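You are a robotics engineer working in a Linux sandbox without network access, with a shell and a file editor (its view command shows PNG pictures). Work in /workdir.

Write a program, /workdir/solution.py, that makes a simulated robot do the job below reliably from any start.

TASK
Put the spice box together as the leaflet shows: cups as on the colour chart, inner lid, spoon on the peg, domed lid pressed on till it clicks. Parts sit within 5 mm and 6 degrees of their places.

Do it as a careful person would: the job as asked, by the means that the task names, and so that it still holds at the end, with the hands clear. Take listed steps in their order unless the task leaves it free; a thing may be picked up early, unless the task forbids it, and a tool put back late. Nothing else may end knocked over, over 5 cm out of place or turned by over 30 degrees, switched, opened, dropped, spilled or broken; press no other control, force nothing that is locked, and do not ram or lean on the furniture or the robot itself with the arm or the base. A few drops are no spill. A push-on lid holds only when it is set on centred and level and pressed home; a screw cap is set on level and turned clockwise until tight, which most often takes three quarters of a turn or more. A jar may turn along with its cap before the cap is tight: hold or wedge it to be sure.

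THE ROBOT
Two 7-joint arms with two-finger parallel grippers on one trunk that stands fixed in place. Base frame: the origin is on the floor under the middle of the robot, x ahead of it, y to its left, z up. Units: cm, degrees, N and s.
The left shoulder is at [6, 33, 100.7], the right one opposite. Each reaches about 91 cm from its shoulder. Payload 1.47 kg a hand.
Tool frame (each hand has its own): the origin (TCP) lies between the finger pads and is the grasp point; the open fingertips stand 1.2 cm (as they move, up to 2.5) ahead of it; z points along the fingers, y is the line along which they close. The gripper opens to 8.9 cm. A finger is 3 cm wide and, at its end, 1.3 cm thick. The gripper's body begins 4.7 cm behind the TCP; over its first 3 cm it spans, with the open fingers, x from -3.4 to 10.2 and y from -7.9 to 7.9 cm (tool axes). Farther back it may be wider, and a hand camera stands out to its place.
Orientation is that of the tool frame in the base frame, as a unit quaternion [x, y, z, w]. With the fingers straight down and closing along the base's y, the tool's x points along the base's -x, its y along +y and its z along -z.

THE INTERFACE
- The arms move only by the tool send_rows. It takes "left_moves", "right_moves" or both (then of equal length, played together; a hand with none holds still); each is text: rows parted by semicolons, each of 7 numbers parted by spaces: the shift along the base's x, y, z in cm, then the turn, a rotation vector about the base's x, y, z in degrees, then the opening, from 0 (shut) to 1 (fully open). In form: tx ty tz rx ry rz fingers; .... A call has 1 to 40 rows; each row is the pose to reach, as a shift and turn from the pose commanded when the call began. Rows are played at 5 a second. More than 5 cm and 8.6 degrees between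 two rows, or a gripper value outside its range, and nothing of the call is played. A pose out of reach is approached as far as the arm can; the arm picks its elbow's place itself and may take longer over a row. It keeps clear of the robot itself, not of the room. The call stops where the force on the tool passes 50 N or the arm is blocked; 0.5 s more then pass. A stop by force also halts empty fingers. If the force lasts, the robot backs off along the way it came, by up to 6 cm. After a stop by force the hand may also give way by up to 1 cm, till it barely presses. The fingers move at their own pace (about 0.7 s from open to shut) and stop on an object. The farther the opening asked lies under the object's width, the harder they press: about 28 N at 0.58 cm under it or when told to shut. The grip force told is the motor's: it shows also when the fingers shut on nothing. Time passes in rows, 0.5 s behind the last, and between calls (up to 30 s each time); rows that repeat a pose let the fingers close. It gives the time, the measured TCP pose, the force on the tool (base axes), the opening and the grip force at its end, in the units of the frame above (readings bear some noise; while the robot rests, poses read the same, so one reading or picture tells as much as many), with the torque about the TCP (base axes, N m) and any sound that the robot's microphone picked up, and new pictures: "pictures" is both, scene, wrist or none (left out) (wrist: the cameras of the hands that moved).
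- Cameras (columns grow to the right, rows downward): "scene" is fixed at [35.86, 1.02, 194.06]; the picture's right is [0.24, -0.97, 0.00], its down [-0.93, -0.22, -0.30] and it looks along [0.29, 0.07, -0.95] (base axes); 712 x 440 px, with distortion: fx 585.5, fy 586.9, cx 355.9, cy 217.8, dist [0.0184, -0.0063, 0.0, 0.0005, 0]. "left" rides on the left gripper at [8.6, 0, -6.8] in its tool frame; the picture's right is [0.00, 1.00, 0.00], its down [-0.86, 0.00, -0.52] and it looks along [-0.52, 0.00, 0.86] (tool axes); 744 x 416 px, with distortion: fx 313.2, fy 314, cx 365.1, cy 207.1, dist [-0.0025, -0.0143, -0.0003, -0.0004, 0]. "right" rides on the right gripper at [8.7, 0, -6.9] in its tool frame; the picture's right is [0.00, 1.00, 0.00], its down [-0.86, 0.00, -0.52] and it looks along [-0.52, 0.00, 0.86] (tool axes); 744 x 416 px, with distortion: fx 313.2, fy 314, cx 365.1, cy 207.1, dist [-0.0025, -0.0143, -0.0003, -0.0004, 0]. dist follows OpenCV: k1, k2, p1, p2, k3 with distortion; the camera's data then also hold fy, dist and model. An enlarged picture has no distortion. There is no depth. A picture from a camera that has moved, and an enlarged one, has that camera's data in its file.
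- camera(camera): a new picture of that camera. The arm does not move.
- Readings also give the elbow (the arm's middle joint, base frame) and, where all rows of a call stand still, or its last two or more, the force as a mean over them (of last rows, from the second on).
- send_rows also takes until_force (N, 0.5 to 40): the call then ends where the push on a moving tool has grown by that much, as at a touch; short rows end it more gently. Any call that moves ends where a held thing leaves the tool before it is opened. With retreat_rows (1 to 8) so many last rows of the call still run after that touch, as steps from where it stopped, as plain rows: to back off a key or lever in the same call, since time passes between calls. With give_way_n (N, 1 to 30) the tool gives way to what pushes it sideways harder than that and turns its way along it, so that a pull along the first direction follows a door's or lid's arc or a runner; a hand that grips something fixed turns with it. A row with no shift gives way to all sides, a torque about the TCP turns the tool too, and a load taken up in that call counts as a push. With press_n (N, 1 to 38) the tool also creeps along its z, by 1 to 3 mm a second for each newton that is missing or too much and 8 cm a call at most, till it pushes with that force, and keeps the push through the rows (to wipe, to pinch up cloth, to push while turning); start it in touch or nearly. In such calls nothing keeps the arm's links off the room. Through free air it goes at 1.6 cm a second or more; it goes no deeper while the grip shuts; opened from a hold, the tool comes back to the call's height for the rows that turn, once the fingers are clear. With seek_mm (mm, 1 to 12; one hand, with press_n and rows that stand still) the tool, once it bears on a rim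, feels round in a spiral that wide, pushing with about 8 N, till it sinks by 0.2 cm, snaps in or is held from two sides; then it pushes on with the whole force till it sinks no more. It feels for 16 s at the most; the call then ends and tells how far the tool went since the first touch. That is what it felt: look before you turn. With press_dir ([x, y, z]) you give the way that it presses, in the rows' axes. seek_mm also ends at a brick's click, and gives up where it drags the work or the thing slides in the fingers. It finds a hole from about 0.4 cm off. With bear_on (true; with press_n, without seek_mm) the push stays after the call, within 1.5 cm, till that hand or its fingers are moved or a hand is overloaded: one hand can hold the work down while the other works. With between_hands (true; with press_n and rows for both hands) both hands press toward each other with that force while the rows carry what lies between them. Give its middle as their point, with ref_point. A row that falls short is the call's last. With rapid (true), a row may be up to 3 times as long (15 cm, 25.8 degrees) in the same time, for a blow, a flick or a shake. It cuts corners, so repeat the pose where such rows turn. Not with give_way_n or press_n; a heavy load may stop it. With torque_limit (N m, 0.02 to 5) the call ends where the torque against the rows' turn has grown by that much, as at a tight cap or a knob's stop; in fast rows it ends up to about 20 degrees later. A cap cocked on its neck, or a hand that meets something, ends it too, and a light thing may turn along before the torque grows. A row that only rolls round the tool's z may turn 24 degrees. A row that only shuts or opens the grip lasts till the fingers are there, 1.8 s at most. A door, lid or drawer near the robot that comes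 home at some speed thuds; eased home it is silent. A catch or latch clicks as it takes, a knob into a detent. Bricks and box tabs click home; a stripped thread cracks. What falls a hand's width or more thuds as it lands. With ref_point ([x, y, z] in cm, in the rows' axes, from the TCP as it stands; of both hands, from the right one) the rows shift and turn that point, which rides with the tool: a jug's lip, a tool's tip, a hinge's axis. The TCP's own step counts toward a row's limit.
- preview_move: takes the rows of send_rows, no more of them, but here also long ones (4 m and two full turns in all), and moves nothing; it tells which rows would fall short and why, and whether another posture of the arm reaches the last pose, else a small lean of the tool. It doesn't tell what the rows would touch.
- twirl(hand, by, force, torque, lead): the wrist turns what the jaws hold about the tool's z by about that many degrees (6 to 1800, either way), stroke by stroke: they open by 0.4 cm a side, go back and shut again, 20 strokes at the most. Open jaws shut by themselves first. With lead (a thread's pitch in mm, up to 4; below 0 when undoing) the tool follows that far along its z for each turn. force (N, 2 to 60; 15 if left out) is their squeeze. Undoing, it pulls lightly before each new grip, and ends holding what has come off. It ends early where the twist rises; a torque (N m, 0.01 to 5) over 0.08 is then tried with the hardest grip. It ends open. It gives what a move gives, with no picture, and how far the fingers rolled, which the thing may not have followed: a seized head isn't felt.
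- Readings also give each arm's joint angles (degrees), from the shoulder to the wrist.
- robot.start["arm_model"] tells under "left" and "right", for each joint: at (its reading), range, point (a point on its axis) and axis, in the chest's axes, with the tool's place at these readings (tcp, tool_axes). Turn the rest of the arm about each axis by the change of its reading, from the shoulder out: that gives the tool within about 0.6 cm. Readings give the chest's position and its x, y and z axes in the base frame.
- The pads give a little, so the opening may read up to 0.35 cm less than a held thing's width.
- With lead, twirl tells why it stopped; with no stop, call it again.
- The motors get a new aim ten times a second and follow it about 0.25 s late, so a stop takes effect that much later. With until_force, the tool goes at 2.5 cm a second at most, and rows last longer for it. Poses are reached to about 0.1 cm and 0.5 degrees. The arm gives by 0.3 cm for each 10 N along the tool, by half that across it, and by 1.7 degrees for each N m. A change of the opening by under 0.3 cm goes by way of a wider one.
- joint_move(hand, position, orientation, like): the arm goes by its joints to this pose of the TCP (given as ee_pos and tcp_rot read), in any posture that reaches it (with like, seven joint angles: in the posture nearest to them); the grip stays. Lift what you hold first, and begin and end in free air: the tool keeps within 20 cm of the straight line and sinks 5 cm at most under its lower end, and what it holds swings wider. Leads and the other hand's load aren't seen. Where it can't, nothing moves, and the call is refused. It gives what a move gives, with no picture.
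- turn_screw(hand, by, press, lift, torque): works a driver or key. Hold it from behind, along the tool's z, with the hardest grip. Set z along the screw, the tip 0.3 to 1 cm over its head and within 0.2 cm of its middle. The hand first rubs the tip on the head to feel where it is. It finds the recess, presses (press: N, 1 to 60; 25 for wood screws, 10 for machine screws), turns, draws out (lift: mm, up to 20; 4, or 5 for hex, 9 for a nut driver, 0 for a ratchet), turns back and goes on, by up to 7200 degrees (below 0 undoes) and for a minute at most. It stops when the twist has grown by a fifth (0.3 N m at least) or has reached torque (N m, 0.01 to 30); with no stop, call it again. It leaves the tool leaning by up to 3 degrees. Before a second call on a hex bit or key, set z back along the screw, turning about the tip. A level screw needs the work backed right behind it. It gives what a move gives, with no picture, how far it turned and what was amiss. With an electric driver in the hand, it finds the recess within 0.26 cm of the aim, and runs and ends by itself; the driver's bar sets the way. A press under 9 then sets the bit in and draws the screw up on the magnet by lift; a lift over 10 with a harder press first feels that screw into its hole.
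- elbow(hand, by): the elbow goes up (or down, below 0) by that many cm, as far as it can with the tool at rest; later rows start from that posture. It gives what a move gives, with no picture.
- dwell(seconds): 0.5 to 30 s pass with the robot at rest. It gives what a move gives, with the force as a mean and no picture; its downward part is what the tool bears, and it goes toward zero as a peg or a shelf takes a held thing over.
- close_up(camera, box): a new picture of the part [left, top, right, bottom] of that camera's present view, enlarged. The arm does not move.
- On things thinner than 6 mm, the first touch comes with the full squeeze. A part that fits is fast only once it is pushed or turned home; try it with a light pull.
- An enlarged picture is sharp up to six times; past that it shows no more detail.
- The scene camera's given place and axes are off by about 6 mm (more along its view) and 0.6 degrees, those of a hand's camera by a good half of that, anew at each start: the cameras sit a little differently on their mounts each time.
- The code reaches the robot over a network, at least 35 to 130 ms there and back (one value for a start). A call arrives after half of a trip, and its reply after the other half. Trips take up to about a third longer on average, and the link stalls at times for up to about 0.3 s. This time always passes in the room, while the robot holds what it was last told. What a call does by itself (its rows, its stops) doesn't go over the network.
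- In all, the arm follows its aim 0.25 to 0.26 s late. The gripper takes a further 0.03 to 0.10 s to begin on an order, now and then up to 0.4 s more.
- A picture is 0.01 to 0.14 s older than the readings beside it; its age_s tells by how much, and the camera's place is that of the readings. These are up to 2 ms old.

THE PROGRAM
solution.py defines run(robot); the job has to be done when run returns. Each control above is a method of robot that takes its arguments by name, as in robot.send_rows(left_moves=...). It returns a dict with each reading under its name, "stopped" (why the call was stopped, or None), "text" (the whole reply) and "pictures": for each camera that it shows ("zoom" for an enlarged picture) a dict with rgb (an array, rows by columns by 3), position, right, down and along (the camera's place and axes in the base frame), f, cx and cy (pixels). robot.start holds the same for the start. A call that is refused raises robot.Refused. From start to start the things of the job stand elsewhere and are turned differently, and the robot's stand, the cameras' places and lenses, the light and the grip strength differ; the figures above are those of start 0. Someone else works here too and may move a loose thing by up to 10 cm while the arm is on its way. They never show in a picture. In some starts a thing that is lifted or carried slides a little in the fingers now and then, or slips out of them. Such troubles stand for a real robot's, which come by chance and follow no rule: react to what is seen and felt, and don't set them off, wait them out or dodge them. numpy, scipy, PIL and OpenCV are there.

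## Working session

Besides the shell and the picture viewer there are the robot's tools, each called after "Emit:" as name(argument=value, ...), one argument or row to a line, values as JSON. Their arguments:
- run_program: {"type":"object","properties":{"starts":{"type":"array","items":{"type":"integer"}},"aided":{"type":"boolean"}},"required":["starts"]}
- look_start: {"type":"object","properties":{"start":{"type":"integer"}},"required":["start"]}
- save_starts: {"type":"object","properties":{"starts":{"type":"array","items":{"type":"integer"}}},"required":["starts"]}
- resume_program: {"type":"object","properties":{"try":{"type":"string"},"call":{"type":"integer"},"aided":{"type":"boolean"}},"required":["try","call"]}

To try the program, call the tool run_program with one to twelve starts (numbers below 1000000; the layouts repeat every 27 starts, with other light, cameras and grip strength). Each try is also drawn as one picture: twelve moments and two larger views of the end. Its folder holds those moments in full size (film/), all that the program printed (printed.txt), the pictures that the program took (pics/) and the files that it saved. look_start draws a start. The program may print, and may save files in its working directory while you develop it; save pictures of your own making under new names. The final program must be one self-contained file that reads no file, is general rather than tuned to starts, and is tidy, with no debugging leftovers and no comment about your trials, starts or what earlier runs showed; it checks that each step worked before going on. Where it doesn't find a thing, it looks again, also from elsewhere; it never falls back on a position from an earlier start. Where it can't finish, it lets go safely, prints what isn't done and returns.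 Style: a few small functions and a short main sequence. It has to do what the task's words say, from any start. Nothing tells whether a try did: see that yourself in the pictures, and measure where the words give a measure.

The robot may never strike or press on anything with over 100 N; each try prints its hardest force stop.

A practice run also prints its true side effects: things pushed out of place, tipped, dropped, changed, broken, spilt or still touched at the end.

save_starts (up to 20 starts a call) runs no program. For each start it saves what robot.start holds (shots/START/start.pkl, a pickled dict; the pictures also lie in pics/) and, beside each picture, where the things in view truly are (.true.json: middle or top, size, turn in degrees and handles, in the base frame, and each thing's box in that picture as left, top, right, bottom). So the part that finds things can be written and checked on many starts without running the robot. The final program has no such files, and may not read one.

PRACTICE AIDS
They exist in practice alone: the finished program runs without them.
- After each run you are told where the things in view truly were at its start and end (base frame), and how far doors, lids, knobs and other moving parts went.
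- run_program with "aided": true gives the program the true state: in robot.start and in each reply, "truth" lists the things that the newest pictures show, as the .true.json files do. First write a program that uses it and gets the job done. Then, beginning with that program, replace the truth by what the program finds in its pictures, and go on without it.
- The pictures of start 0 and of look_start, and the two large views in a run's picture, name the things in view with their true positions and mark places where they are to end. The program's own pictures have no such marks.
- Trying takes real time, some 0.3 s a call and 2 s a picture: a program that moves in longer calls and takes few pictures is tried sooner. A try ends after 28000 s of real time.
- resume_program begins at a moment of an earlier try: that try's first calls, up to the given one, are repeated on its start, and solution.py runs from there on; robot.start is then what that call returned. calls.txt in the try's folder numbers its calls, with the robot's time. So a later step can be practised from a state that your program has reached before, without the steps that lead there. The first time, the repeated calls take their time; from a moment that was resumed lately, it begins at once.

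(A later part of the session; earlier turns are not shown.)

```bash
cd /workdir; cd runs/011*; sed 's/ q \[[^]]*\]//' printed.txt | grep -v 'box round\|hover\|see placed' | cut -c1-170 
```

```text
green lean 0 az -20.714174844348715 -20 -1
   grip 0.84
   see held green [64.1, 8.8, 77.0] tilt 90 yaw -140.0 [73.5, 80.5]
LOST None
green lean 0 az -22.612862286193963 -20 -1
   grip 0.0
   see held green [66.1, 11.1, 76.9] tilt 90 yaw 59.0 [73.3, 80.6]
LOST None
green lean 0 az -20.02137002597058 -20 -1
   grip 0.02
   see held green [67.5, 13.6, 76.9] tilt 90 yaw 71.0 [73.3, 80.6]
LOST None
green lean 0 az -17.50773172412767 -20 -1
   grip 0.01
   see held green [68.8, 16.3, 76.9] tilt 90 yaw -108.0 [73.3, 80.6]
LOST None
green lean 0 az -14.891660002064862 -20 -1
   grip 0.0
   see held green [69.9, 18.9, 77.0] tilt 90 yaw -108.0 [73.3, 80.6]
LOST None
green lean 0 az -12.443334207893246 -10 -1
   grip 0.01
   see held green [70.3, 20.8, 77.0] tilt 90 yaw 78.0 [74.0, 80.0]
LOST None
green lean 0 az -10.743345991530605 -10 -1
   grip 0.0
   see held green [71.1, 23.5, 77.0] tilt 90 yaw -101.0 [73.3, 80.6]
LOST None
green lean 0 az -8.30253109267186 -10 -1
   grip 0.01
   see held green [70.9, 24.7, 77.0] tilt 90 yaw 84.0 [73.5, 80.5]
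LOST None
green lean 0 az -7.287942297000102 -10 -1
   grip 0.01
   see held green [71.5, 27.5, 76.9] tilt 90 yaw 85.0 [73.3, 80.6]
LOST None
green lean 0 az -4.7998361139047 -10 -1
   grip 0.0
   see held green [71.4, 30.4, 76.9] tilt 90 yaw -94.0 [73.9, 80.0]
LOST None
green lean 0 az -2.2766149819708206 0 -1
   grip 0.01
   see held green [71.7, 33.3, 77.0] tilt 90 yaw 86.0 [73.3, 80.6]
LOST None
green lean 0 az 0.2616227456947913 0 -1
   grip 0.0
   see held green [71.9, 35.2, 77.0] tilt 90 yaw 89.0 [73.4, 80.6]
LOST None
green lean 0 az 1.912047328886856 0 -1
   grip 0.0
   see held green [72.2, 37.5, 76.9] tilt 90 yaw -90.0 [73.3, 80.6]
LOST None
green lean 0 az 3.8887459833598816 0 -1
   grip 0.0
   see held green [72.7, 40.3, 77.0] tilt 90 yaw 87.0 [74.1, 79.9]
LOST None
green lean 0 az 6.245893313091634 10 -1
   grip 0.0
   see held green [73.6, 43.1, 76.9] tilt 90 yaw -94.0 [73.3, 80.6]
LOST None
green lean 0 az 8.497605935135965 10 -1
   grip 0.0
   see held green [73.7, 45.9, 77.0] tilt 90 yaw 92.0 [74.0, 79.9]
LOST None
green lean 0 az 10.78818680935484 10 -1
   grip 0.02
   see held green [72.8, 48.7, 77.0] tilt 90 yaw -78.0 [74.0, 80.0]
LOST None
green lean 0 az 13.22617684651659 10 -1
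   grip 0.03
   see held green [72.4, 51.5, 76.9] tilt 90 yaw -79.0 [73.9, 80.0]
LOST None
green lean 0 az 15.568605652338029 20 -1
   grip 0.01
   see held green [72.1, 53.1, 77.0] tilt 90 yaw 103.0 [73.7, 80.3]
LOST None
green lean 0 az 16.91371516447083 20 -1
   grip 0.01
   see held green [71.2, 54.7, 77.0] tilt 90 yaw -71.0 [73.4, 80.6]
LOST None
green lean 0 az 18.408581692011555 20 -1
   grip 0.0
   see held green [70.8, 57.5, 76.9] tilt 90 yaw -74.0 [73.3, 80.6]
LOST None
green lean 0 az 20.710924462587844 20 -1
   grip 0.0
   see held green [70.2, 59.3, 77.0] tilt 90 yaw 108.0 [74.0, 80.0]
LOST None
green lean 0 az 22.27681858778954 20 -1
   grip 0.03
   see held green [70.0, 62.1, 77.0] tilt 90 yaw -74.0 [73.3, 80.6]
LOST None
green lean 0 az 24.450699427767738 20 -1
   grip 0.0
   see held green [68.1, 64.5, 77.0] tilt 90 yaw 118.0 [73.3, 80.7]
LOST None
green lean 0 az 26.896236965493376 30 -1
   grip 0.02
   see held green [67.3, 66.9, 76.9] tilt 90 yaw -64.0 [73.9, 80.0]
LOST None
green lean 0 az 28.943381150433478 30 -1
   grip 0.0
   see held green [66.8, 67.8, 77.0] tilt 90 yaw -61.0 [73.4, 80.6]
LOST None
green lean 0 az 29.78545903768856 30 -1
   grip 0.0
   see held green [66.6, 70.8, 76.9] tilt 90 yaw 109.0 [73.9, 80.0]
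LOST None
green lean 3 az 31.9543629370514 30 -1
   grip 0.0
   see held green [67.7, 73.0, 2.6] tilt 90 yaw 88.0 [-1.0, 6.1]
LOST None
green lean 9 az 33.020603396994666 20 -1
   grip 0.0
   see held green [67.7, 73.1, 2.5] tilt 90 yaw 88.0 [-1.1, 6.2]
LOST None
green lean 9 az 33.020603396994666 30 -1
   grip 0.01
   see held green [67.7, 73.1, 2.5] tilt 90 yaw 88.0 [-1.1, 6.2]
LOST None
green lean 9 az 33.020603396994666 30 -1
   grip 0.0
   see held green [67.7, 73.1, 2.5] tilt 90 yaw 88.0 [-1.1, 6.2]
LOST None
green lean 9 az 33.020603396994666 30 -1
   grip 0.0
   see held green [67.7, 73.1, 2.5] tilt 90 yaw 88.0 [-1.1, 6.2]
LOST None
green lean 9 az 33.020603396994666 30 -1
   grip 0.0
   see held green [67.7, 73.1, 2.5] tilt 90 yaw 88.0 [-1.1, 6.2]
LOST None
green lean 9 az 33.020603396994666 30 -1
   grip 0.04
   see held green [67.7, 73.1, 2.5] tilt 90 yaw 88.0 [-1.1, 6.2]
LOST None
green lean 9 az 33.020603396994666 30 -1
   grip 0.0
   see held green [67.7, 73.1, 2.5] tilt 90 yaw 88.0 [-1.1, 6.2]
LOST None
green lean 9 az 33.020603396994666 30 -1
   grip 0.01
   see held green [67.7, 73.1, 2.5] tilt 90 yaw 88.0 [-1.1, 6.2]
LOST None
green lean 9 az 33.020603396994666 30 -1
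   grip 0.02
   see held green [67.7, 73.1, 2.5] tilt 90 yaw 88.0 [-1.1, 6.2]
LOST None
green lean 9 az 33.020603396994666 30 -1
   grip 0.0
   see held green [67.7, 73.1, 2.5] tilt 90 yaw 88.0 [-1.1, 6.2]
LOST None
green lean 9 az 33.020603396994666 30 -1
   grip 0.04
   see held green [67.7, 73.1, 2.5] tilt 90 yaw 88.0 [-1.1, 6.2]
LOST None
green lean 9 az 33.020603396994666 30 -1
   grip 0.0
   see held green [67.7, 73.1, 2.5] tilt 90 yaw 88.0 [-1.1, 6.2]
LOST None
green lean 9 az 33.020603396994666 30 -1
   grip 0.03
   see held green [67.7, 73.1, 2.5] tilt 90 yaw 88.0 [-1.1, 6.2]
LOST None
green lean 9 az 33.020603396994666 30 -1
   grip 0.0
   see held green [67.7, 73.1, 2.5] tilt 90 yaw 88.0 [-1.1, 6.2]
LOST None
green lean 9 az 33.020603396994666 30 -1
   grip 0.01
   see held green [67.7, 73.1, 2.5] tilt 90 yaw 88.0 [-1.1, 6.2]
LOST None
green lean 9 az 33.020603396994666 30 -1
   grip 0.0
   see held green [67.7, 73.1, 2.5] tilt 90 yaw 88.0 [-1.1, 6.2]
LOST None
green lean 9 az 33.020603396994666 30 -1
   grip 0.01
   see held green [67.7, 73.1, 2.5] tilt 90 yaw 88.0 [-1.1, 6.2]
LOST None
green lean 9 az 33.020603396994666 30 -1
   grip 0.0
   see held green [67.7, 73.1, 2.5] tilt 90 yaw 88.0 [-1.1, 6.2]
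LOST None
green lean 9 az 33.020603396994666 30 -1
   grip 0.0
   see held green [67.7, 73.1, 2.5] tilt 90 yaw 88.0 [-1.1, 6.2]
LOST None
green lean 9 az 33.020603396994666 30 -1
   grip 0.0
   see held green [67.7, 73.1, 2.5] tilt 90 yaw 88.0 [-1.1, 6.2]
LOST None
green lean 9 az 33.020603396994666 30 -1
   grip 0.0
   see held green [67.7, 73.1, 2.5] tilt 90 yaw 88.0 [-1.1, 6.2]
LOST None
green lean 9 az 33.020603396994666 30 -1
   grip 0.0
   see held green [67.7, 73.1, 2.5] tilt 90 yaw 88.0 [-1.1, 6.2]
LOST None
green lean 9 az 33.020603396994666 30 -1
   grip 0.0
   see held green [67.7, 73.1, 2.5] tilt 90 yaw 88.0 [-1.1, 6.2]
LOST None
green lean 9 az 33.020603396994666 30 -1
   grip 0.0
   see held green [67.7, 73.1, 2.5] tilt 90 yaw 88.0 [-1.1, 6.2]
LOST None
green lean 9 az 33.020603396994666 30 -1
   grip 0.03
   see held green [67.7, 73.1, 2.5] tilt 90 yaw 88.0 [-1.1, 6.2]
LOST None
green lean 9 az 33.020603396994666 30 -1
   grip 0.02
   see held green [67.7, 73.1, 2.5] tilt 90 yaw 88.0 [-1.1, 6.2]
LOST None
green lean 9 az 33.020603396994666 30 -1
   grip 0.0
   see held green [67.7, 73.1, 2.5] tilt 90 yaw 88.0 [-1.1, 6.2]
LOST None
green lean 9 az 33.020603396994666 30 -1
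   grip 0.01
   see held green [67.7, 73.1, 2.5] tilt 90 yaw 88.0 [-1.1, 6.2]
LOST None
green lean 9 az 33.020603396994666 30 -1
   grip 0.0
   see held green [67.7, 73.1, 2.5] tilt 90 yaw 88.0 [-1.1, 6.2]
LOST None
green lean 9 az 33.020603396994666 30 -1
   grip 0.01
   see held green [67.7, 73.1, 2.5] tilt 90 yaw 88.0 [-1.1, 6.2]
LOST None
green lean 9 az 33.020603396994666 30 -1
   grip 0.02
   see held green [67.7, 73.1, 2.5] tilt 90 yaw 88.0 [-1.1, 6.2]
LOST None
green lean 9 az 33.020603396994666 30 -1
   grip 0.0
   see held green [67.7, 73.1, 2.5] tilt 90 yaw 88.0 [-1.1, 6.2]
LOST None
green lean 9 az 33.020603396994666 30 -1
   grip 0.02
   see held green [67.7, 73.1, 2.5] tilt 90 yaw 88.0 [-1.1, 6.2]
LOST None
green lean 9 az 33.020603396994666 30 -1
   grip 0.03
   see held green [67.7, 73.1, 2.5] tilt 90 yaw 88.0 [-1.1, 6.2]
LOST None
green lean 9 az 33.020603396994666 30 -1
   grip 0.01
   see held green [67.7, 73.1, 2.5] tilt 90 yaw 88.0 [-1.1, 6.2]
LOST None
green lean 9 az 33.020603396994666 30 -1
   grip 0.04
   see held green [67.7, 73.1, 2.5] tilt 90 yaw 88.0 [-1.1, 6.2]
LOST None
green lean 9 az 33.020603396994666 30 -1
   grip 0.0
   see held green [67.7, 73.1, 2.5] tilt 90 yaw 88.0 [-1.1, 6.2]
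LOST None
green lean 9 az 33.020603396994666 30 -1
   grip 0.01
   see held green [67.7, 73.1, 2.5] tilt 90 yaw 88.0 [-1.1, 6.2]
LOST None
green lean 9 az 33.020603396994666 30 -1
   grip 0.04
   see held green [67.7, 73.1, 2.5] tilt 90 yaw 88.0 [-1.1, 6.2]
LOST None
green lean 9 az 33.020603396994666 30 -1
   grip 0.0
   see held green [67.7, 73.1, 2.5] tilt 90 yaw 88.0 [-1.1, 6.2]
LOST None
green lean 9 az 33.020603396994666 30 -1
   grip 0.01
   see held green [67.7, 73.1, 2.5] tilt 90 yaw 88.0 [-1.1, 6.2]
LOST None
green lean 9 az 33.020603396994666 30 -1
   grip 0.0
   see held green [67.7, 73.1, 2.5] tilt 90 yaw 88.0 [-1.1, 6.2]
LOST None
green lean 9 az 33.020603396994666 30 -1
   grip 0.01
   see held green [67.7, 73.1, 2.5] tilt 90 yaw 88.0 [-1.1, 6.2]
LOST None
green lean 9 az 33.020603396994666 30 -1
   grip 0.0
   see held green [67.7, 73.1, 2.5] tilt 90 yaw 88.0 [-1.1, 6.2]
LOST None
green lean 9 az 33.020603396994666 30 -1
   grip 0.03
   see held green [67.7, 73.1, 2.5] tilt 90 yaw 88.0 [-1.1, 6.2]
LOST None
green lean 9 az 33.020603396994666 30 -1
   grip 0.0
   see held green [67.7, 73.1, 2.5] tilt 90 yaw 88.0 [-1.1, 6.2]
LOST None
green lean 9 az 33.020603396994666 30 -1
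   grip 0.01
   see held green [67.7, 73.1, 2.5] tilt 90 yaw 88.0 [-1.1, 6.2]
LOST None
green lean 9 az 33.020603396994666 30 -1
   grip 0.0
   see held green [67.7, 73.1, 2.5] tilt 90 yaw 88.0 [-1.1, 6.2]
LOST None
green lean 9 az 33.020603396994666 30 -1
   grip 0.01
   see held green [67.7, 73.1, 2.5] tilt 90 yaw 88.0 [-1.1, 6.2]
LOST None
green lean 9 az 33.020603396994666 30 -1
   grip 0.02
   see held green [67.7, 73.1, 2.5] tilt 90 yaw 88.0 [-1.1, 6.2]
LOST None
green lean 9 az 33.020603396994666 30 -1
   grip 0.0
   see held green [67.7, 73.1, 2.5] tilt 90 yaw 88.0 [-1.1, 6.2]
LOST None
green lean 9 az 33.020603396994666 30 -1
   grip 0.0
   see held green [67.7, 73.1, 2.5] tilt 90 yaw 88.0 [-1.1, 6.2]
LOST None
green lean 9 az 33.020603396994666 30 -1
   grip 0.0
   see held green [67.7, 73.1, 2.5] tilt 90 yaw 88.0 [-1.1, 6.2]
LOST None
green lean 9 az 33.020603396994666 30 -1
   grip 0.02
   see held green [67.7, 73.1, 2.5] tilt 90 yaw 88.0 [-1.1, 6.2]
LOST None
green lean 9 az 33.020603396994666 30 -1
   grip 0.01
   see held green [67.7, 73.1, 2.5] tilt 90 yaw 88.0 [-1.1, 6.2]
LOST None
green lean 9 az 33.020603396994666 30 -1
   grip 0.0
   see held green [67.7, 73.1, 2.5] tilt 90 yaw 88.0 [-1.1, 6.2]
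LOST None
green lean 9 az 33.020603396994666 30 -1
   grip 0.0
   see held green [67.7, 73.1, 2.5] tilt 90 yaw 88.0 [-1.1, 6.2]
LOST None
green lean 9 az 33.020603396994666 30 -1
   grip 0.02
   see held green [67.7, 73.1, 2.5] tilt 90 yaw 88.0 [-1.1, 6.2]
LOST None
green lean 9 az 33.020603396994666 30 -1
   grip 0.01
   see held green [67.7, 73.1, 2.5] tilt 90 yaw 88.0 [-1.1, 6.2]
LOST None
green lean 9 az 33.020603396994666 30 -1
   grip 0.0
   see held green [67.7, 73.1, 2.5] tilt 90 yaw 88.0 [-1.1, 6.2]
LOST None
green lean 9 az 33.020603396994666 30 -1
   grip 0.0
   see held green [67.7, 73.1, 2.5] tilt 90 yaw 88.0 [-1.1, 6.2]
LOST None
green lean 9 az 33.020603396994666 30 -1
   grip 0.0
   see held green [67.7, 73.1, 2.5] tilt 90 yaw 88.0 [-1.1, 6.2]
LOST None
green lean 9 az 33.020603396994666 30 -1
   grip 0.02
   see held green [67.7, 73.1, 2.5] tilt 90 yaw 88.0 [-1.1, 6.2]
LOST None
green lean 9 az 33.020603396994666 30 -1
   grip 0.0
   see held green [67.7, 73.1, 2.5] tilt 90 yaw 88.0 [-1.1, 6.2]
LOST None
green lean 9 az 33.020603396994666 30 -1
   grip 0.0
   see held green [67.7, 73.1, 2.5] tilt 90 yaw 88.0 [-1.1, 6.2]
LOST None
green lean 9 az 33.020603396994666 30 -1
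   grip 0.0
   see held green [67.7, 73.1, 2.5] tilt 90 yaw 88.0 [-1.1, 6.2]
LOST None
green lean 9 az 33.020603396994666 30 -1
   grip 0.0
   see held green [67.7, 73.1, 2.5] tilt 90 yaw 88.0 [-1.1, 6.2]
LOST None
green lean 9 az 33.020603396994666 30 -1
   grip 0.02
   see held green [67.7, 73.1, 2.5] tilt 90 yaw 88.0 [-1.1, 6.2]
LOST None
green lean 9 az 33.020603396994666 30 -1
   grip 0.0
   see held green [67.7, 73.1, 2.5] tilt 90 yaw 88.0 [-1.1, 6.2]
LOST None
green lean 9 az 33.020603396994666 30 -1
   grip 0.01
   see held green [67.7, 73.1, 2.5] tilt 90 yaw 88.0 [-1.1, 6.2]
LOST None
green lean 9 az 33.020603396994666 30 -1
   grip 0.0
   see held green [67.7, 73.1, 2.5] tilt 90 yaw 88.0 [-1.1, 6.2]
LOST None
green lean 9 az 33.020603396994666 30 -1
   grip 0.0
   see held green [67.7, 73.1, 2.5] tilt 90 yaw 88.0 [-1.1, 6.2]
LOST None
green lean 9 az 33.020603396994666 30 -1
   grip 0.01
   see held green [67.7, 73.1, 2.5] tilt 90 yaw 88.0 [-1.1, 6.2]
LOST None
green lean 9 az 33.020603396994666 30 -1
   grip 0.0
   see held green [67.7, 73.1, 2.5] tilt 90 yaw 88.0 [-1.1, 6.2]
LOST None
green lean 9 az 33.020603396994666 30 -1
   grip 0.0
   see held green [67.7, 73.1, 2.5] tilt 90 yaw 88.0 [-1.1, 6.2]
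LOST None
green lean 9 az 33.020603396994666 30 -1
   grip 0.0
   see held green [67.7, 73.1, 2.5] tilt 90 yaw 88.0 [-1.1, 6.2]
LOST None
green lean 9 az 33.020603396994666 30 -1
   grip 0.02
   see held green [67.7, 73.1, 2.5] tilt 90 yaw 88.0 [-1.1, 6.2]
LOST None
green lean 9 az 33.020603396994666 30 -1
   grip 0.03
   see held green [67.7, 73.1, 2.5] tilt 90 yaw 88.0 [-1.1, 6.2]
LOST None
green lean 9 az 33.020603396994666 30 -1
   grip 0.0
   see held green [67.7, 73.1, 2.5] tilt 90 yaw 88.0 [-1.1, 6.2]
LOST None
green lean 9 az 33.020603396994666 30 -1
   grip 0.0
   see held green [67.7, 73.1, 2.5] tilt 90 yaw 88.0 [-1.1, 6.2]
LOST None
green lean 9 az 33.020603396994666 30 -1
   grip 0.02
   see held green [67.7, 73.1, 2.5] tilt 90 yaw 88.0 [-1.1, 6.2]
LOST None
green lean 9 az 33.020603396994666 30 -1
   grip 0.0
   see held green [67.7, 73.1, 2.5] tilt 90 yaw 88.0 [-1.1, 6.2]
LOST None
green lean 9 az 33.020603396994666 30 -1
   grip 0.0
   see held green [67.7, 73.1, 2.5] tilt 90 yaw 88.0 [-1.1, 6.2]
LOST None
green lean 9 az 33.020603396994666 30 -1
   grip 0.01
   see held green [67.7, 73.1, 2.5] tilt 90 yaw 88.0 [-1.1, 6.2]
LOST None
green lean 9 az 33.020603396994666 30 -1
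   grip 0.0
   see held green [67.7, 73.1, 2.5] tilt 90 yaw 88.0 [-1.1, 6.2]
LOST None
green lean 9 az 33.020603396994666 30 -1
   grip 0.03
   see held green [67.7, 73.1, 2.5] tilt 90 yaw 88.0 [-1.1, 6.2]
LOST None
green lean 9 az 33.020603396994666 30 -1
   grip 0.01
   see held green [67.7, 73.1, 2.5] tilt 90 yaw 88.0 [-1.1, 6.2]
LOST None
green lean 9 az 33.020603396994666 30 -1
   grip 0.0
   see held green [67.7, 73.1, 2.5] tilt 90 yaw 88.0 [-1.1, 6.2]
LOST None
< truncated lines 466-2262 >
...3396994666 30 -1
   grip 0.0
   see held green [67.7, 73.1, 2.5] tilt 90 yaw 88.0 [-1.1, 6.2]
LOST None
green lean 9 az 33.020603396994666 30 -1
   grip 0.0
   see held green [67.7, 73.1, 2.5] tilt 90 yaw 88.0 [-1.1, 6.2]
LOST None
green lean 9 az 33.020603396994666 30 -1
   grip 0.01
   see held green [67.7, 73.1, 2.5] tilt 90 yaw 88.0 [-1.1, 6.2]
LOST None
green lean 9 az 33.020603396994666 30 -1
   grip 0.0
   see held green [67.7, 73.1, 2.5] tilt 90 yaw 88.0 [-1.1, 6.2]
LOST None
green lean 9 az 33.020603396994666 30 -1
   grip 0.0
   see held green [67.7, 73.1, 2.5] tilt 90 yaw 88.0 [-1.1, 6.2]
LOST None
green lean 9 az 33.020603396994666 30 -1
   grip 0.01
   see held green [67.7, 73.1, 2.5] tilt 90 yaw 88.0 [-1.1, 6.2]
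LOST None
green lean 9 az 33.020603396994666 30 -1
   grip 0.02
   see held green [67.7, 73.1, 2.5] tilt 90 yaw 88.0 [-1.1, 6.2]
LOST None
green lean 9 az 33.020603396994666 30 -1
   grip 0.0
   see held green [67.7, 73.1, 2.5] tilt 90 yaw 88.0 [-1.1, 6.2]
LOST None
green lean 9 az 33.020603396994666 30 -1
   grip 0.01
   see held green [67.7, 73.1, 2.5] tilt 90 yaw 88.0 [-1.1, 6.2]
LOST None
green lean 9 az 33.020603396994666 30 -1
   grip 0.0
   see held green [67.7, 73.1, 2.5] tilt 90 yaw 88.0 [-1.1, 6.2]
LOST None
green lean 9 az 33.020603396994666 30 -1
   grip 0.01
   see held green [67.7, 73.1, 2.5] tilt 90 yaw 88.0 [-1.1, 6.2]
LOST None
green lean 9 az 33.020603396994666 30 -1
   grip 0.0
   see held green [67.7, 73.1, 2.5] tilt 90 yaw 88.0 [-1.1, 6.2]
LOST None
green lean 9 az 33.020603396994666 30 -1
   grip 0.0
   see held green [67.7, 73.1, 2.5] tilt 90 yaw 88.0 [-1.1, 6.2]
LOST None
green lean 9 az 33.020603396994666 30 -1
   grip 0.03
   see held green [67.7, 73.1, 2.5] tilt 90 yaw 88.0 [-1.1, 6.2]
LOST None
green lean 9 az 33.020603396994666 30 -1
   grip 0.0
   see held green [67.7, 73.1, 2.5] tilt 90 yaw 88.0 [-1.1, 6.2]
LOST None
green lean 9 az 33.020603396994666 30 -1
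   grip 0.02
   see held green [67.7, 73.1, 2.5] tilt 90 yaw 88.0 [-1.1, 6.2]
LOST None
green lean 9 az 33.020603396994666 30 -1
   grip 0.03
   see held green [67.7, 73.1, 2.5] tilt 90 yaw 88.0 [-1.1, 6.2]
LOST None
green lean 9 az 33.020603396994666 30 -1
   grip 0.0
   see held green [67.7, 73.1, 2.5] tilt 90 yaw 88.0 [-1.1, 6.2]
LOST None
green lean 9 az 33.020603396994666 30 -1
   grip 0.0
   see held green [67.7, 73.1, 2.5] tilt 90 yaw 88.0 [-1.1, 6.2]
LOST None
green lean 9 az 33.020603396994666 30 -1
   grip 0.0
   see held green [67.7, 73.1, 2.5] tilt 90 yaw 88.0 [-1.1, 6.2]
LOST None
green lean 9 az 33.020603396994666 30 -1
   grip 0.0
   see held green [67.7, 73.1, 2.5] tilt 90 yaw 88.0 [-1.1, 6.2]
LOST None
green lean 9 az 33.020603396994666 30 -1
   grip 0.01
   see held green [67.7, 73.1, 2.5] tilt 90 yaw 88.0 [-1.1, 6.2]
LOST None
green lean 9 az 33.020603396994666 30 -1
   grip 0.0
   see held green [67.7, 73.1, 2.5] tilt 90 yaw 88.0 [-1.1, 6.2]
LOST None
green lean 9 az 33.020603396994666 30 -1
   grip 0.0
   see held green [67.7, 73.1, 2.5] tilt 90 yaw 88.0 [-1.1, 6.2]
LOST None
green lean 9 az 33.020603396994666 30 -1
   grip 0.02
   see held green [67.7, 73.1, 2.5] tilt 90 yaw 88.0 [-1.1, 6.2]
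LOST None
green lean 9 az 33.020603396994666 30 -1
   grip 0.0
   see held green [67.7, 73.1, 2.5] tilt 90 yaw 88.0 [-1.1, 6.2]
LOST None
green lean 9 az 33.020603396994666 30 -1
   grip 0.01
   see held green [67.7, 73.1, 2.5] tilt 90 yaw 88.0 [-1.1, 6.2]
LOST None
green lean 9 az 33.020603396994666 30 -1
   grip 0.0
   see held green [67.7, 73.1, 2.5] tilt 90 yaw 88.0 [-1.1, 6.2]
LOST None
green lean 9 az 33.020603396994666 30 -1
   grip 0.0
   see held green [67.7, 73.1, 2.5] tilt 90 yaw 88.0 [-1.1, 6.2]
LOST None
green lean 9 az 33.020603396994666 30 -1
   grip 0.0
   see held green [67.7, 73.1, 2.5] tilt 90 yaw 88.0 [-1.1, 6.2]
LOST None
green lean 9 az 33.020603396994666 30 -1
   grip 0.0
   see held green [67.7, 73.1, 2.5] tilt 90 yaw 88.0 [-1.1, 6.2]
LOST None
green lean 9 az 33.020603396994666 30 -1
   grip 0.03
   see held green [67.7, 73.1, 2.5] tilt 90 yaw 88.0 [-1.1, 6.2]
LOST None
green lean 9 az 33.020603396994666 30 -1
   grip 0.01
   see held green [67.7, 73.1, 2.5] tilt 90 yaw 88.0 [-1.1, 6.2]
LOST None
green lean 9 az 33.020603396994666 30 -1
   grip 0.03
   see held green [67.7, 73.1, 2.5] tilt 90 yaw 88.0 [-1.1, 6.2]
LOST None
green lean 9 az 33.020603396994666 30 -1
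   grip 0.0
   see held green [67.7, 73.1, 2.5] tilt 90 yaw 88.0 [-1.1, 6.2]
LOST None
green lean 9 az 33.020603396994666 30 -1
   grip 0.0
   see held green [67.7, 73.1, 2.5] tilt 90 yaw 88.0 [-1.1, 6.2]
LOST None
green lean 9 az 33.020603396994666 30 -1
   grip 0.0
   see held green [67.7, 73.1, 2.5] tilt 90 yaw 88.0 [-1.1, 6.2]
LOST None
green lean 9 az 33.020603396994666 30 -1
   grip 0.0
   see held green [67.7, 73.1, 2.5] tilt 90 yaw 88.0 [-1.1, 6.2]
LOST None
green lean 9 az 33.020603396994666 30 -1
   grip 0.0
   see held green [67.7, 73.1, 2.5] tilt 90 yaw 88.0 [-1.1, 6.2]
LOST None
green lean 9 az 33.020603396994666 30 -1
   grip 0.01
   see held green [67.7, 73.1, 2.5] tilt 90 yaw 88.0 [-1.1, 6.2]
LOST None
green lean 9 az 33.020603396994666 30 -1
   grip 0.0
   see held green [67.7, 73.1, 2.5] tilt 90 yaw 88.0 [-1.1, 6.2]
LOST None
green lean 9 az 33.020603396994666 30 -1
   grip 0.02
   see held green [67.7, 73.1, 2.5] tilt 90 yaw 88.0 [-1.1, 6.2]
LOST None
green lean 9 az 33.020603396994666 30 -1
   grip 0.01
   see held green [67.7, 73.1, 2.5] tilt 90 yaw 88.0 [-1.1, 6.2]
LOST None
green lean 9 az 33.020603396994666 30 -1
   grip 0.03
   see held green [67.7, 73.1, 2.5] tilt 90 yaw 88.0 [-1.1, 6.2]
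LOST None
green lean 9 az 33.020603396994666 30 -1
   grip 0.0
   see held green [67.7, 73.1, 2.5] tilt 90 yaw 88.0 [-1.1, 6.2]
LOST None
green lean 9 az 33.020603396994666 30 -1
   grip 0.0
   see held green [67.7, 73.1, 2.5] tilt 90 yaw 88.0 [-1.1, 6.2]
LOST None
green lean 9 az 33.020603396994666 30 -1
   grip 0.0
   see held green [67.7, 73.1, 2.5] tilt 90 yaw 88.0 [-1.1, 6.2]
LOST None
green lean 9 az 33.020603396994666 30 -1
   grip 0.0
   see held green [67.7, 73.1, 2.5] tilt 90 yaw 88.0 [-1.1, 6.2]
LOST None
green lean 9 az 33.020603396994666 30 -1
   grip 0.0
   see held green [67.7, 73.1, 2.5] tilt 90 yaw 88.0 [-1.1, 6.2]
LOST None
green lean 9 az 33.020603396994666 30 -1
   grip 0.0
   see held green [67.7, 73.1, 2.5] tilt 90 yaw 88.0 [-1.1, 6.2]
LOST None
green lean 9 az 33.020603396994666 30 -1
   grip 0.01
   see held green [67.7, 73.1, 2.5] tilt 90 yaw 88.0 [-1.1, 6.2]
LOST None
green lean 9 az 33.020603396994666 30 -1
   grip 0.0
   see held green [67.7, 73.1, 2.5] tilt 90 yaw 88.0 [-1.1, 6.2]
LOST None
green lean 9 az 33.020603396994666 30 -1
   grip 0.01
   see held green [67.7, 73.1, 2.5] tilt 90 yaw 88.0 [-1.1, 6.2]
LOST None
green lean 9 az 33.020603396994666 30 -1
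   grip 0.0
   see held green [67.7, 73.1, 2.5] tilt 90 yaw 88.0 [-1.1, 6.2]
LOST None
green lean 9 az 33.020603396994666 30 -1
   grip 0.04
   see held green [67.7, 73.1, 2.5] tilt 90 yaw 88.0 [-1.1, 6.2]
LOST None
green lean 9 az 33.020603396994666 30 -1
   grip 0.0
   see held green [67.7, 73.1, 2.5] tilt 90 yaw 88.0 [-1.1, 6.2]
LOST None
green lean 9 az 33.020603396994666 30 -1
   grip 0.0
   see held green [67.7, 73.1, 2.5] tilt 90 yaw 88.0 [-1.1, 6.2]
LOST None
green lean 9 az 33.020603396994666 30 -1
   grip 0.0
   see held green [67.7, 73.1, 2.5] tilt 90 yaw 88.0 [-1.1, 6.2]
LOST None
green lean 9 az 33.020603396994666 30 -1
   grip 0.01
   see held green [67.7, 73.1, 2.5] tilt 90 yaw 88.0 [-1.1, 6.2]
LOST None
green lean 9 az 33.020603396994666 30 -1
   grip 0.0
   see held green [67.7, 73.1, 2.5] tilt 90 yaw 88.0 [-1.1, 6.2]
LOST None
green lean 9 az 33.020603396994666 30 -1
   grip 0.01
   see held green [67.7, 73.1, 2.5] tilt 90 yaw 88.0 [-1.1, 6.2]
LOST None
green lean 9 az 33.020603396994666 30 -1
   grip 0.02
   see held green [67.7, 73.1, 2.5] tilt 90 yaw 88.0 [-1.1, 6.2]
LOST None
green lean 9 az 33.020603396994666 30 -1
   grip 0.02
   see held green [67.7, 73.1, 2.5] tilt 90 yaw 88.0 [-1.1, 6.2]
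LOST None
green lean 9 az 33.020603396994666 30 -1
   grip 0.01
   see held green [67.7, 73.1, 2.5] tilt 90 yaw 88.0 [-1.1, 6.2]
LOST None
green lean 9 az 33.020603396994666 30 -1
   grip 0.0
   see held green [67.7, 73.1, 2.5] tilt 90 yaw 88.0 [-1.1, 6.2]
LOST None
green lean 9 az 33.020603396994666 30 -1
   grip 0.0
   see held green [67.7, 73.1, 2.5] tilt 90 yaw 88.0 [-1.1, 6.2]
LOST None
green lean 9 az 33.020603396994666 30 -1
   grip 0.01
   see held green [67.7, 73.1, 2.5] tilt 90 yaw 88.0 [-1.1, 6.2]
LOST None
green lean 9 az 33.020603396994666 30 -1
   grip 0.03
   see held green [67.7, 73.1, 2.5] tilt 90 yaw 88.0 [-1.1, 6.2]
LOST None
green lean 9 az 33.020603396994666 30 -1
   grip 0.04
   see held green [67.7, 73.1, 2.5] tilt 90 yaw 88.0 [-1.1, 6.2]
LOST None
green lean 9 az 33.020603396994666 30 -1
   grip 0.0
   see held green [67.7, 73.1, 2.5] tilt 90 yaw 88.0 [-1.1, 6.2]
LOST None
green lean 9 az 33.020603396994666 30 -1
   grip 0.0
   see held green [67.7, 73.1, 2.5] tilt 90 yaw 88.0 [-1.1, 6.2]
LOST None
green lean 9 az 33.020603396994666 30 -1
   grip 0.02
   see held green [67.7, 73.1, 2.5] tilt 90 yaw 88.0 [-1.1, 6.2]
LOST None
green lean 9 az 33.020603396994666 30 -1
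   grip 0.0
   see held green [67.7, 73.1, 2.5] tilt 90 yaw 88.0 [-1.1, 6.2]
LOST None
green lean 9 az 33.020603396994666 30 -1
   grip 0.0
   see held green [67.7, 73.1, 2.5] tilt 90 yaw 88.0 [-1.1, 6.2]
LOST None
green lean 9 az 33.020603396994666 30 -1
   grip 0.02
   see held green [67.7, 73.1, 2.5] tilt 90 yaw 88.0 [-1.1, 6.2]
LOST None
green lean 9 az 33.020603396994666 30 -1
   grip 0.02
   see held green [67.7, 73.1, 2.5] tilt 90 yaw 88.0 [-1.1, 6.2]
LOST None
green lean 9 az 33.020603396994666 30 -1
   grip 0.0
   see held green [67.7, 73.1, 2.5] tilt 90 yaw 88.0 [-1.1, 6.2]
LOST None
green lean 9 az 33.020603396994666 30 -1
   grip 0.0
   see held green [67.7, 73.1, 2.5] tilt 90 yaw 88.0 [-1.1, 6.2]
LOST None
green lean 9 az 33.020603396994666 30 -1
   grip 0.0
   see held green [67.7, 73.1, 2.5] tilt 90 yaw 88.0 [-1.1, 6.2]
LOST None
green lean 9 az 33.020603396994666 30 -1
   grip 0.0
   see held green [67.7, 73.1, 2.5] tilt 90 yaw 88.0 [-1.1, 6.2]
LOST None
green lean 9 az 33.020603396994666 30 -1
   grip 0.0
   see held green [67.7, 73.1, 2.5] tilt 90 yaw 88.0 [-1.1, 6.2]
LOST None
green lean 9 az 33.020603396994666 30 -1
   grip 0.01
   see held green [67.7, 73.1, 2.5] tilt 90 yaw 88.0 [-1.1, 6.2]
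LOST None
green lean 9 az 33.020603396994666 30 -1
   grip 0.02
   see held green [67.7, 73.1, 2.5] tilt 90 yaw 88.0 [-1.1, 6.2]
LOST None
green lean 9 az 33.020603396994666 30 -1
   grip 0.0
   see held green [67.7, 73.1, 2.5] tilt 90 yaw 88.0 [-1.1, 6.2]
LOST None
green lean 9 az 33.020603396994666 30 -1
   grip 0.03
   see held green [67.7, 73.1, 2.5] tilt 90 yaw 88.0 [-1.1, 6.2]
LOST None
green lean 9 az 33.020603396994666 30 -1
   grip 0.0
   see held green [67.7, 73.1, 2.5] tilt 90 yaw 88.0 [-1.1, 6.2]
LOST None
green lean 9 az 33.020603396994666 30 -1
   grip 0.02
   see held green [67.7, 73.1, 2.5] tilt 90 yaw 88.0 [-1.1, 6.2]
LOST None
green lean 9 az 33.020603396994666 30 -1
   grip 0.0
   see held green [67.7, 73.1, 2.5] tilt 90 yaw 88.0 [-1.1, 6.2]
LOST None
green lean 9 az 33.020603396994666 30 -1
   grip 0.01
   see held green [67.7, 73.1, 2.5] tilt 90 yaw 88.0 [-1.1, 6.2]
LOST None
green lean 9 az 33.020603396994666 30 -1
   grip 0.0
   see held green [67.7, 73.1, 2.5] tilt 90 yaw 88.0 [-1.1, 6.2]
LOST None
green lean 9 az 33.020603396994666 30 -1
   grip 0.0
   see held green [67.7, 73.1, 2.5] tilt 90 yaw 88.0 [-1.1, 6.2]
LOST None
green lean 9 az 33.020603396994666 30 -1
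   grip 0.0
   see held green [67.7, 73.1, 2.5] tilt 90 yaw 88.0 [-1.1, 6.2]
LOST None
green lean 9 az 33.020603396994666 30 -1
   grip 0.01
   see held green [67.7, 73.1, 2.5] tilt 90 yaw 88.0 [-1.1, 6.2]
LOST None
green lean 9 az 33.020603396994666 30 -1
   grip 0.01
   see held green [67.7, 73.1, 2.5] tilt 90 yaw 88.0 [-1.1, 6.2]
LOST None
green lean 9 az 33.020603396994666 30 -1
   grip 0.0
   see held green [67.7, 73.1, 2.5] tilt 90 yaw 88.0 [-1.1, 6.2]
LOST None
green lean 9 az 33.020603396994666 30 -1
   grip 0.0
   see held green [67.7, 73.1, 2.5] tilt 90 yaw 88.0 [-1.1, 6.2]
LOST None
green lean 9 az 33.020603396994666 30 -1
   grip 0.04
   see held green [67.7, 73.1, 2.5] tilt 90 yaw 88.0 [-1.1, 6.2]
LOST None
green lean 9 az 33.020603396994666 30 -1
   grip 0.0
   see held green [67.7, 73.1, 2.5] tilt 90 yaw 88.0 [-1.1, 6.2]
LOST None
green lean 9 az 33.020603396994666 30 -1
   grip 0.03
   see held green [67.7, 73.1, 2.5] tilt 90 yaw 88.0 [-1.1, 6.2]
LOST None
green lean 9 az 33.020603396994666 30 -1
   grip 0.0
   see held green [67.7, 73.1, 2.5] tilt 90 yaw 88.0 [-1.1, 6.2]
LOST None
green lean 9 az 33.020603396994666 30 -1
   grip 0.0
   see held green [67.7, 73.1, 2.5] tilt 90 yaw 88.0 [-1.1, 6.2]
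LOST None
green lean 9 az 33.020603396994666 30 -1
   grip 0.0
   see held green [67.7, 73.1, 2.5] tilt 90 yaw 88.0 [-1.1, 6.2]
LOST None
green lean 9 az 33.020603396994666 30 -1
   grip 0.01
   see held green [67.7, 73.1, 2.5] tilt 90 yaw 88.0 [-1.1, 6.2]
LOST None
green lean 9 az 33.020603396994666 30 -1
   grip 0.0
   see held green [67.7, 73.1, 2.5] tilt 90 yaw 88.0 [-1.1, 6.2]
LOST None
green lean 9 az 33.020603396994666 30 -1
   grip 0.0
   see held green [67.7, 73.1, 2.5] tilt 90 yaw 88.0 [-1.1, 6.2]
LOST None
green lean 9 az 33.020603396994666 30 -1
   grip 0.0
   see held green [67.7, 73.1, 2.5] tilt 90 yaw 88.0 [-1.1, 6.2]
LOST None
green lean 9 az 33.020603396994666 30 -1
   grip 0.01
   see held green [67.7, 73.1, 2.5] tilt 90 yaw 88.0 [-1.1, 6.2]
LOST None
green lean 9 az 33.020603396994666 30 -1
   grip 0.0
   see held green [67.7, 73.1, 2.5] tilt 90 yaw 88.0 [-1.1, 6.2]
LOST None
green lean 9 az 33.020603396994666 30 -1
   grip 0.0
   see held green [67.7, 73.1, 2.5] tilt 90 yaw 88.0 [-1.1, 6.2]
LOST None
green lean 9 az 33.020603396994666 30 -1
   grip 0.0
   see held green [67.7, 73.1, 2.5] tilt 90 yaw 88.0 [-1.1, 6.2]
LOST None
green lean 9 az 33.020603396994666 30 -1
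   grip 0.0
   see held green [67.7, 73.1, 2.5] tilt 90 yaw 88.0 [-1.1, 6.2]
LOST None
green lean 9 az 33.020603396994666 30 -1
   grip 0.0
   see held green [67.7, 73.1, 2.5] tilt 90 yaw 88.0 [-1.1, 6.2]
LOST None
green lean 9 az 33.020603396994666 30 -1
   grip 0.0
   see held green [67.7, 73.1, 2.5] tilt 90 yaw 88.0 [-1.1, 6.2]
LOST None
green lean 9 az 33.020603396994666 30 -1
   grip 0.0
   see held green [67.7, 73.1, 2.5] tilt 90 yaw 88.0 [-1.1, 6.2]
LOST None
green lean 9 az 33.020603396994666 30 -1
   grip 0.0
   see held green [67.7, 73.1, 2.5] tilt 90 yaw 88.0 [-1.1, 6.2]
LOST None
green lean 9 az 33.020603396994666 30 -1
   grip 0.04
   see held green [67.7, 73.1, 2.5] tilt 90 yaw 88.0 [-1.1, 6.2]
LOST None
green lean 9 az 33.020603396994666 30 -1
   grip 0.02
   see held green [67.7, 73.1, 2.5] tilt 90 yaw 88.0 [-1.1, 6.2]
LOST None
```

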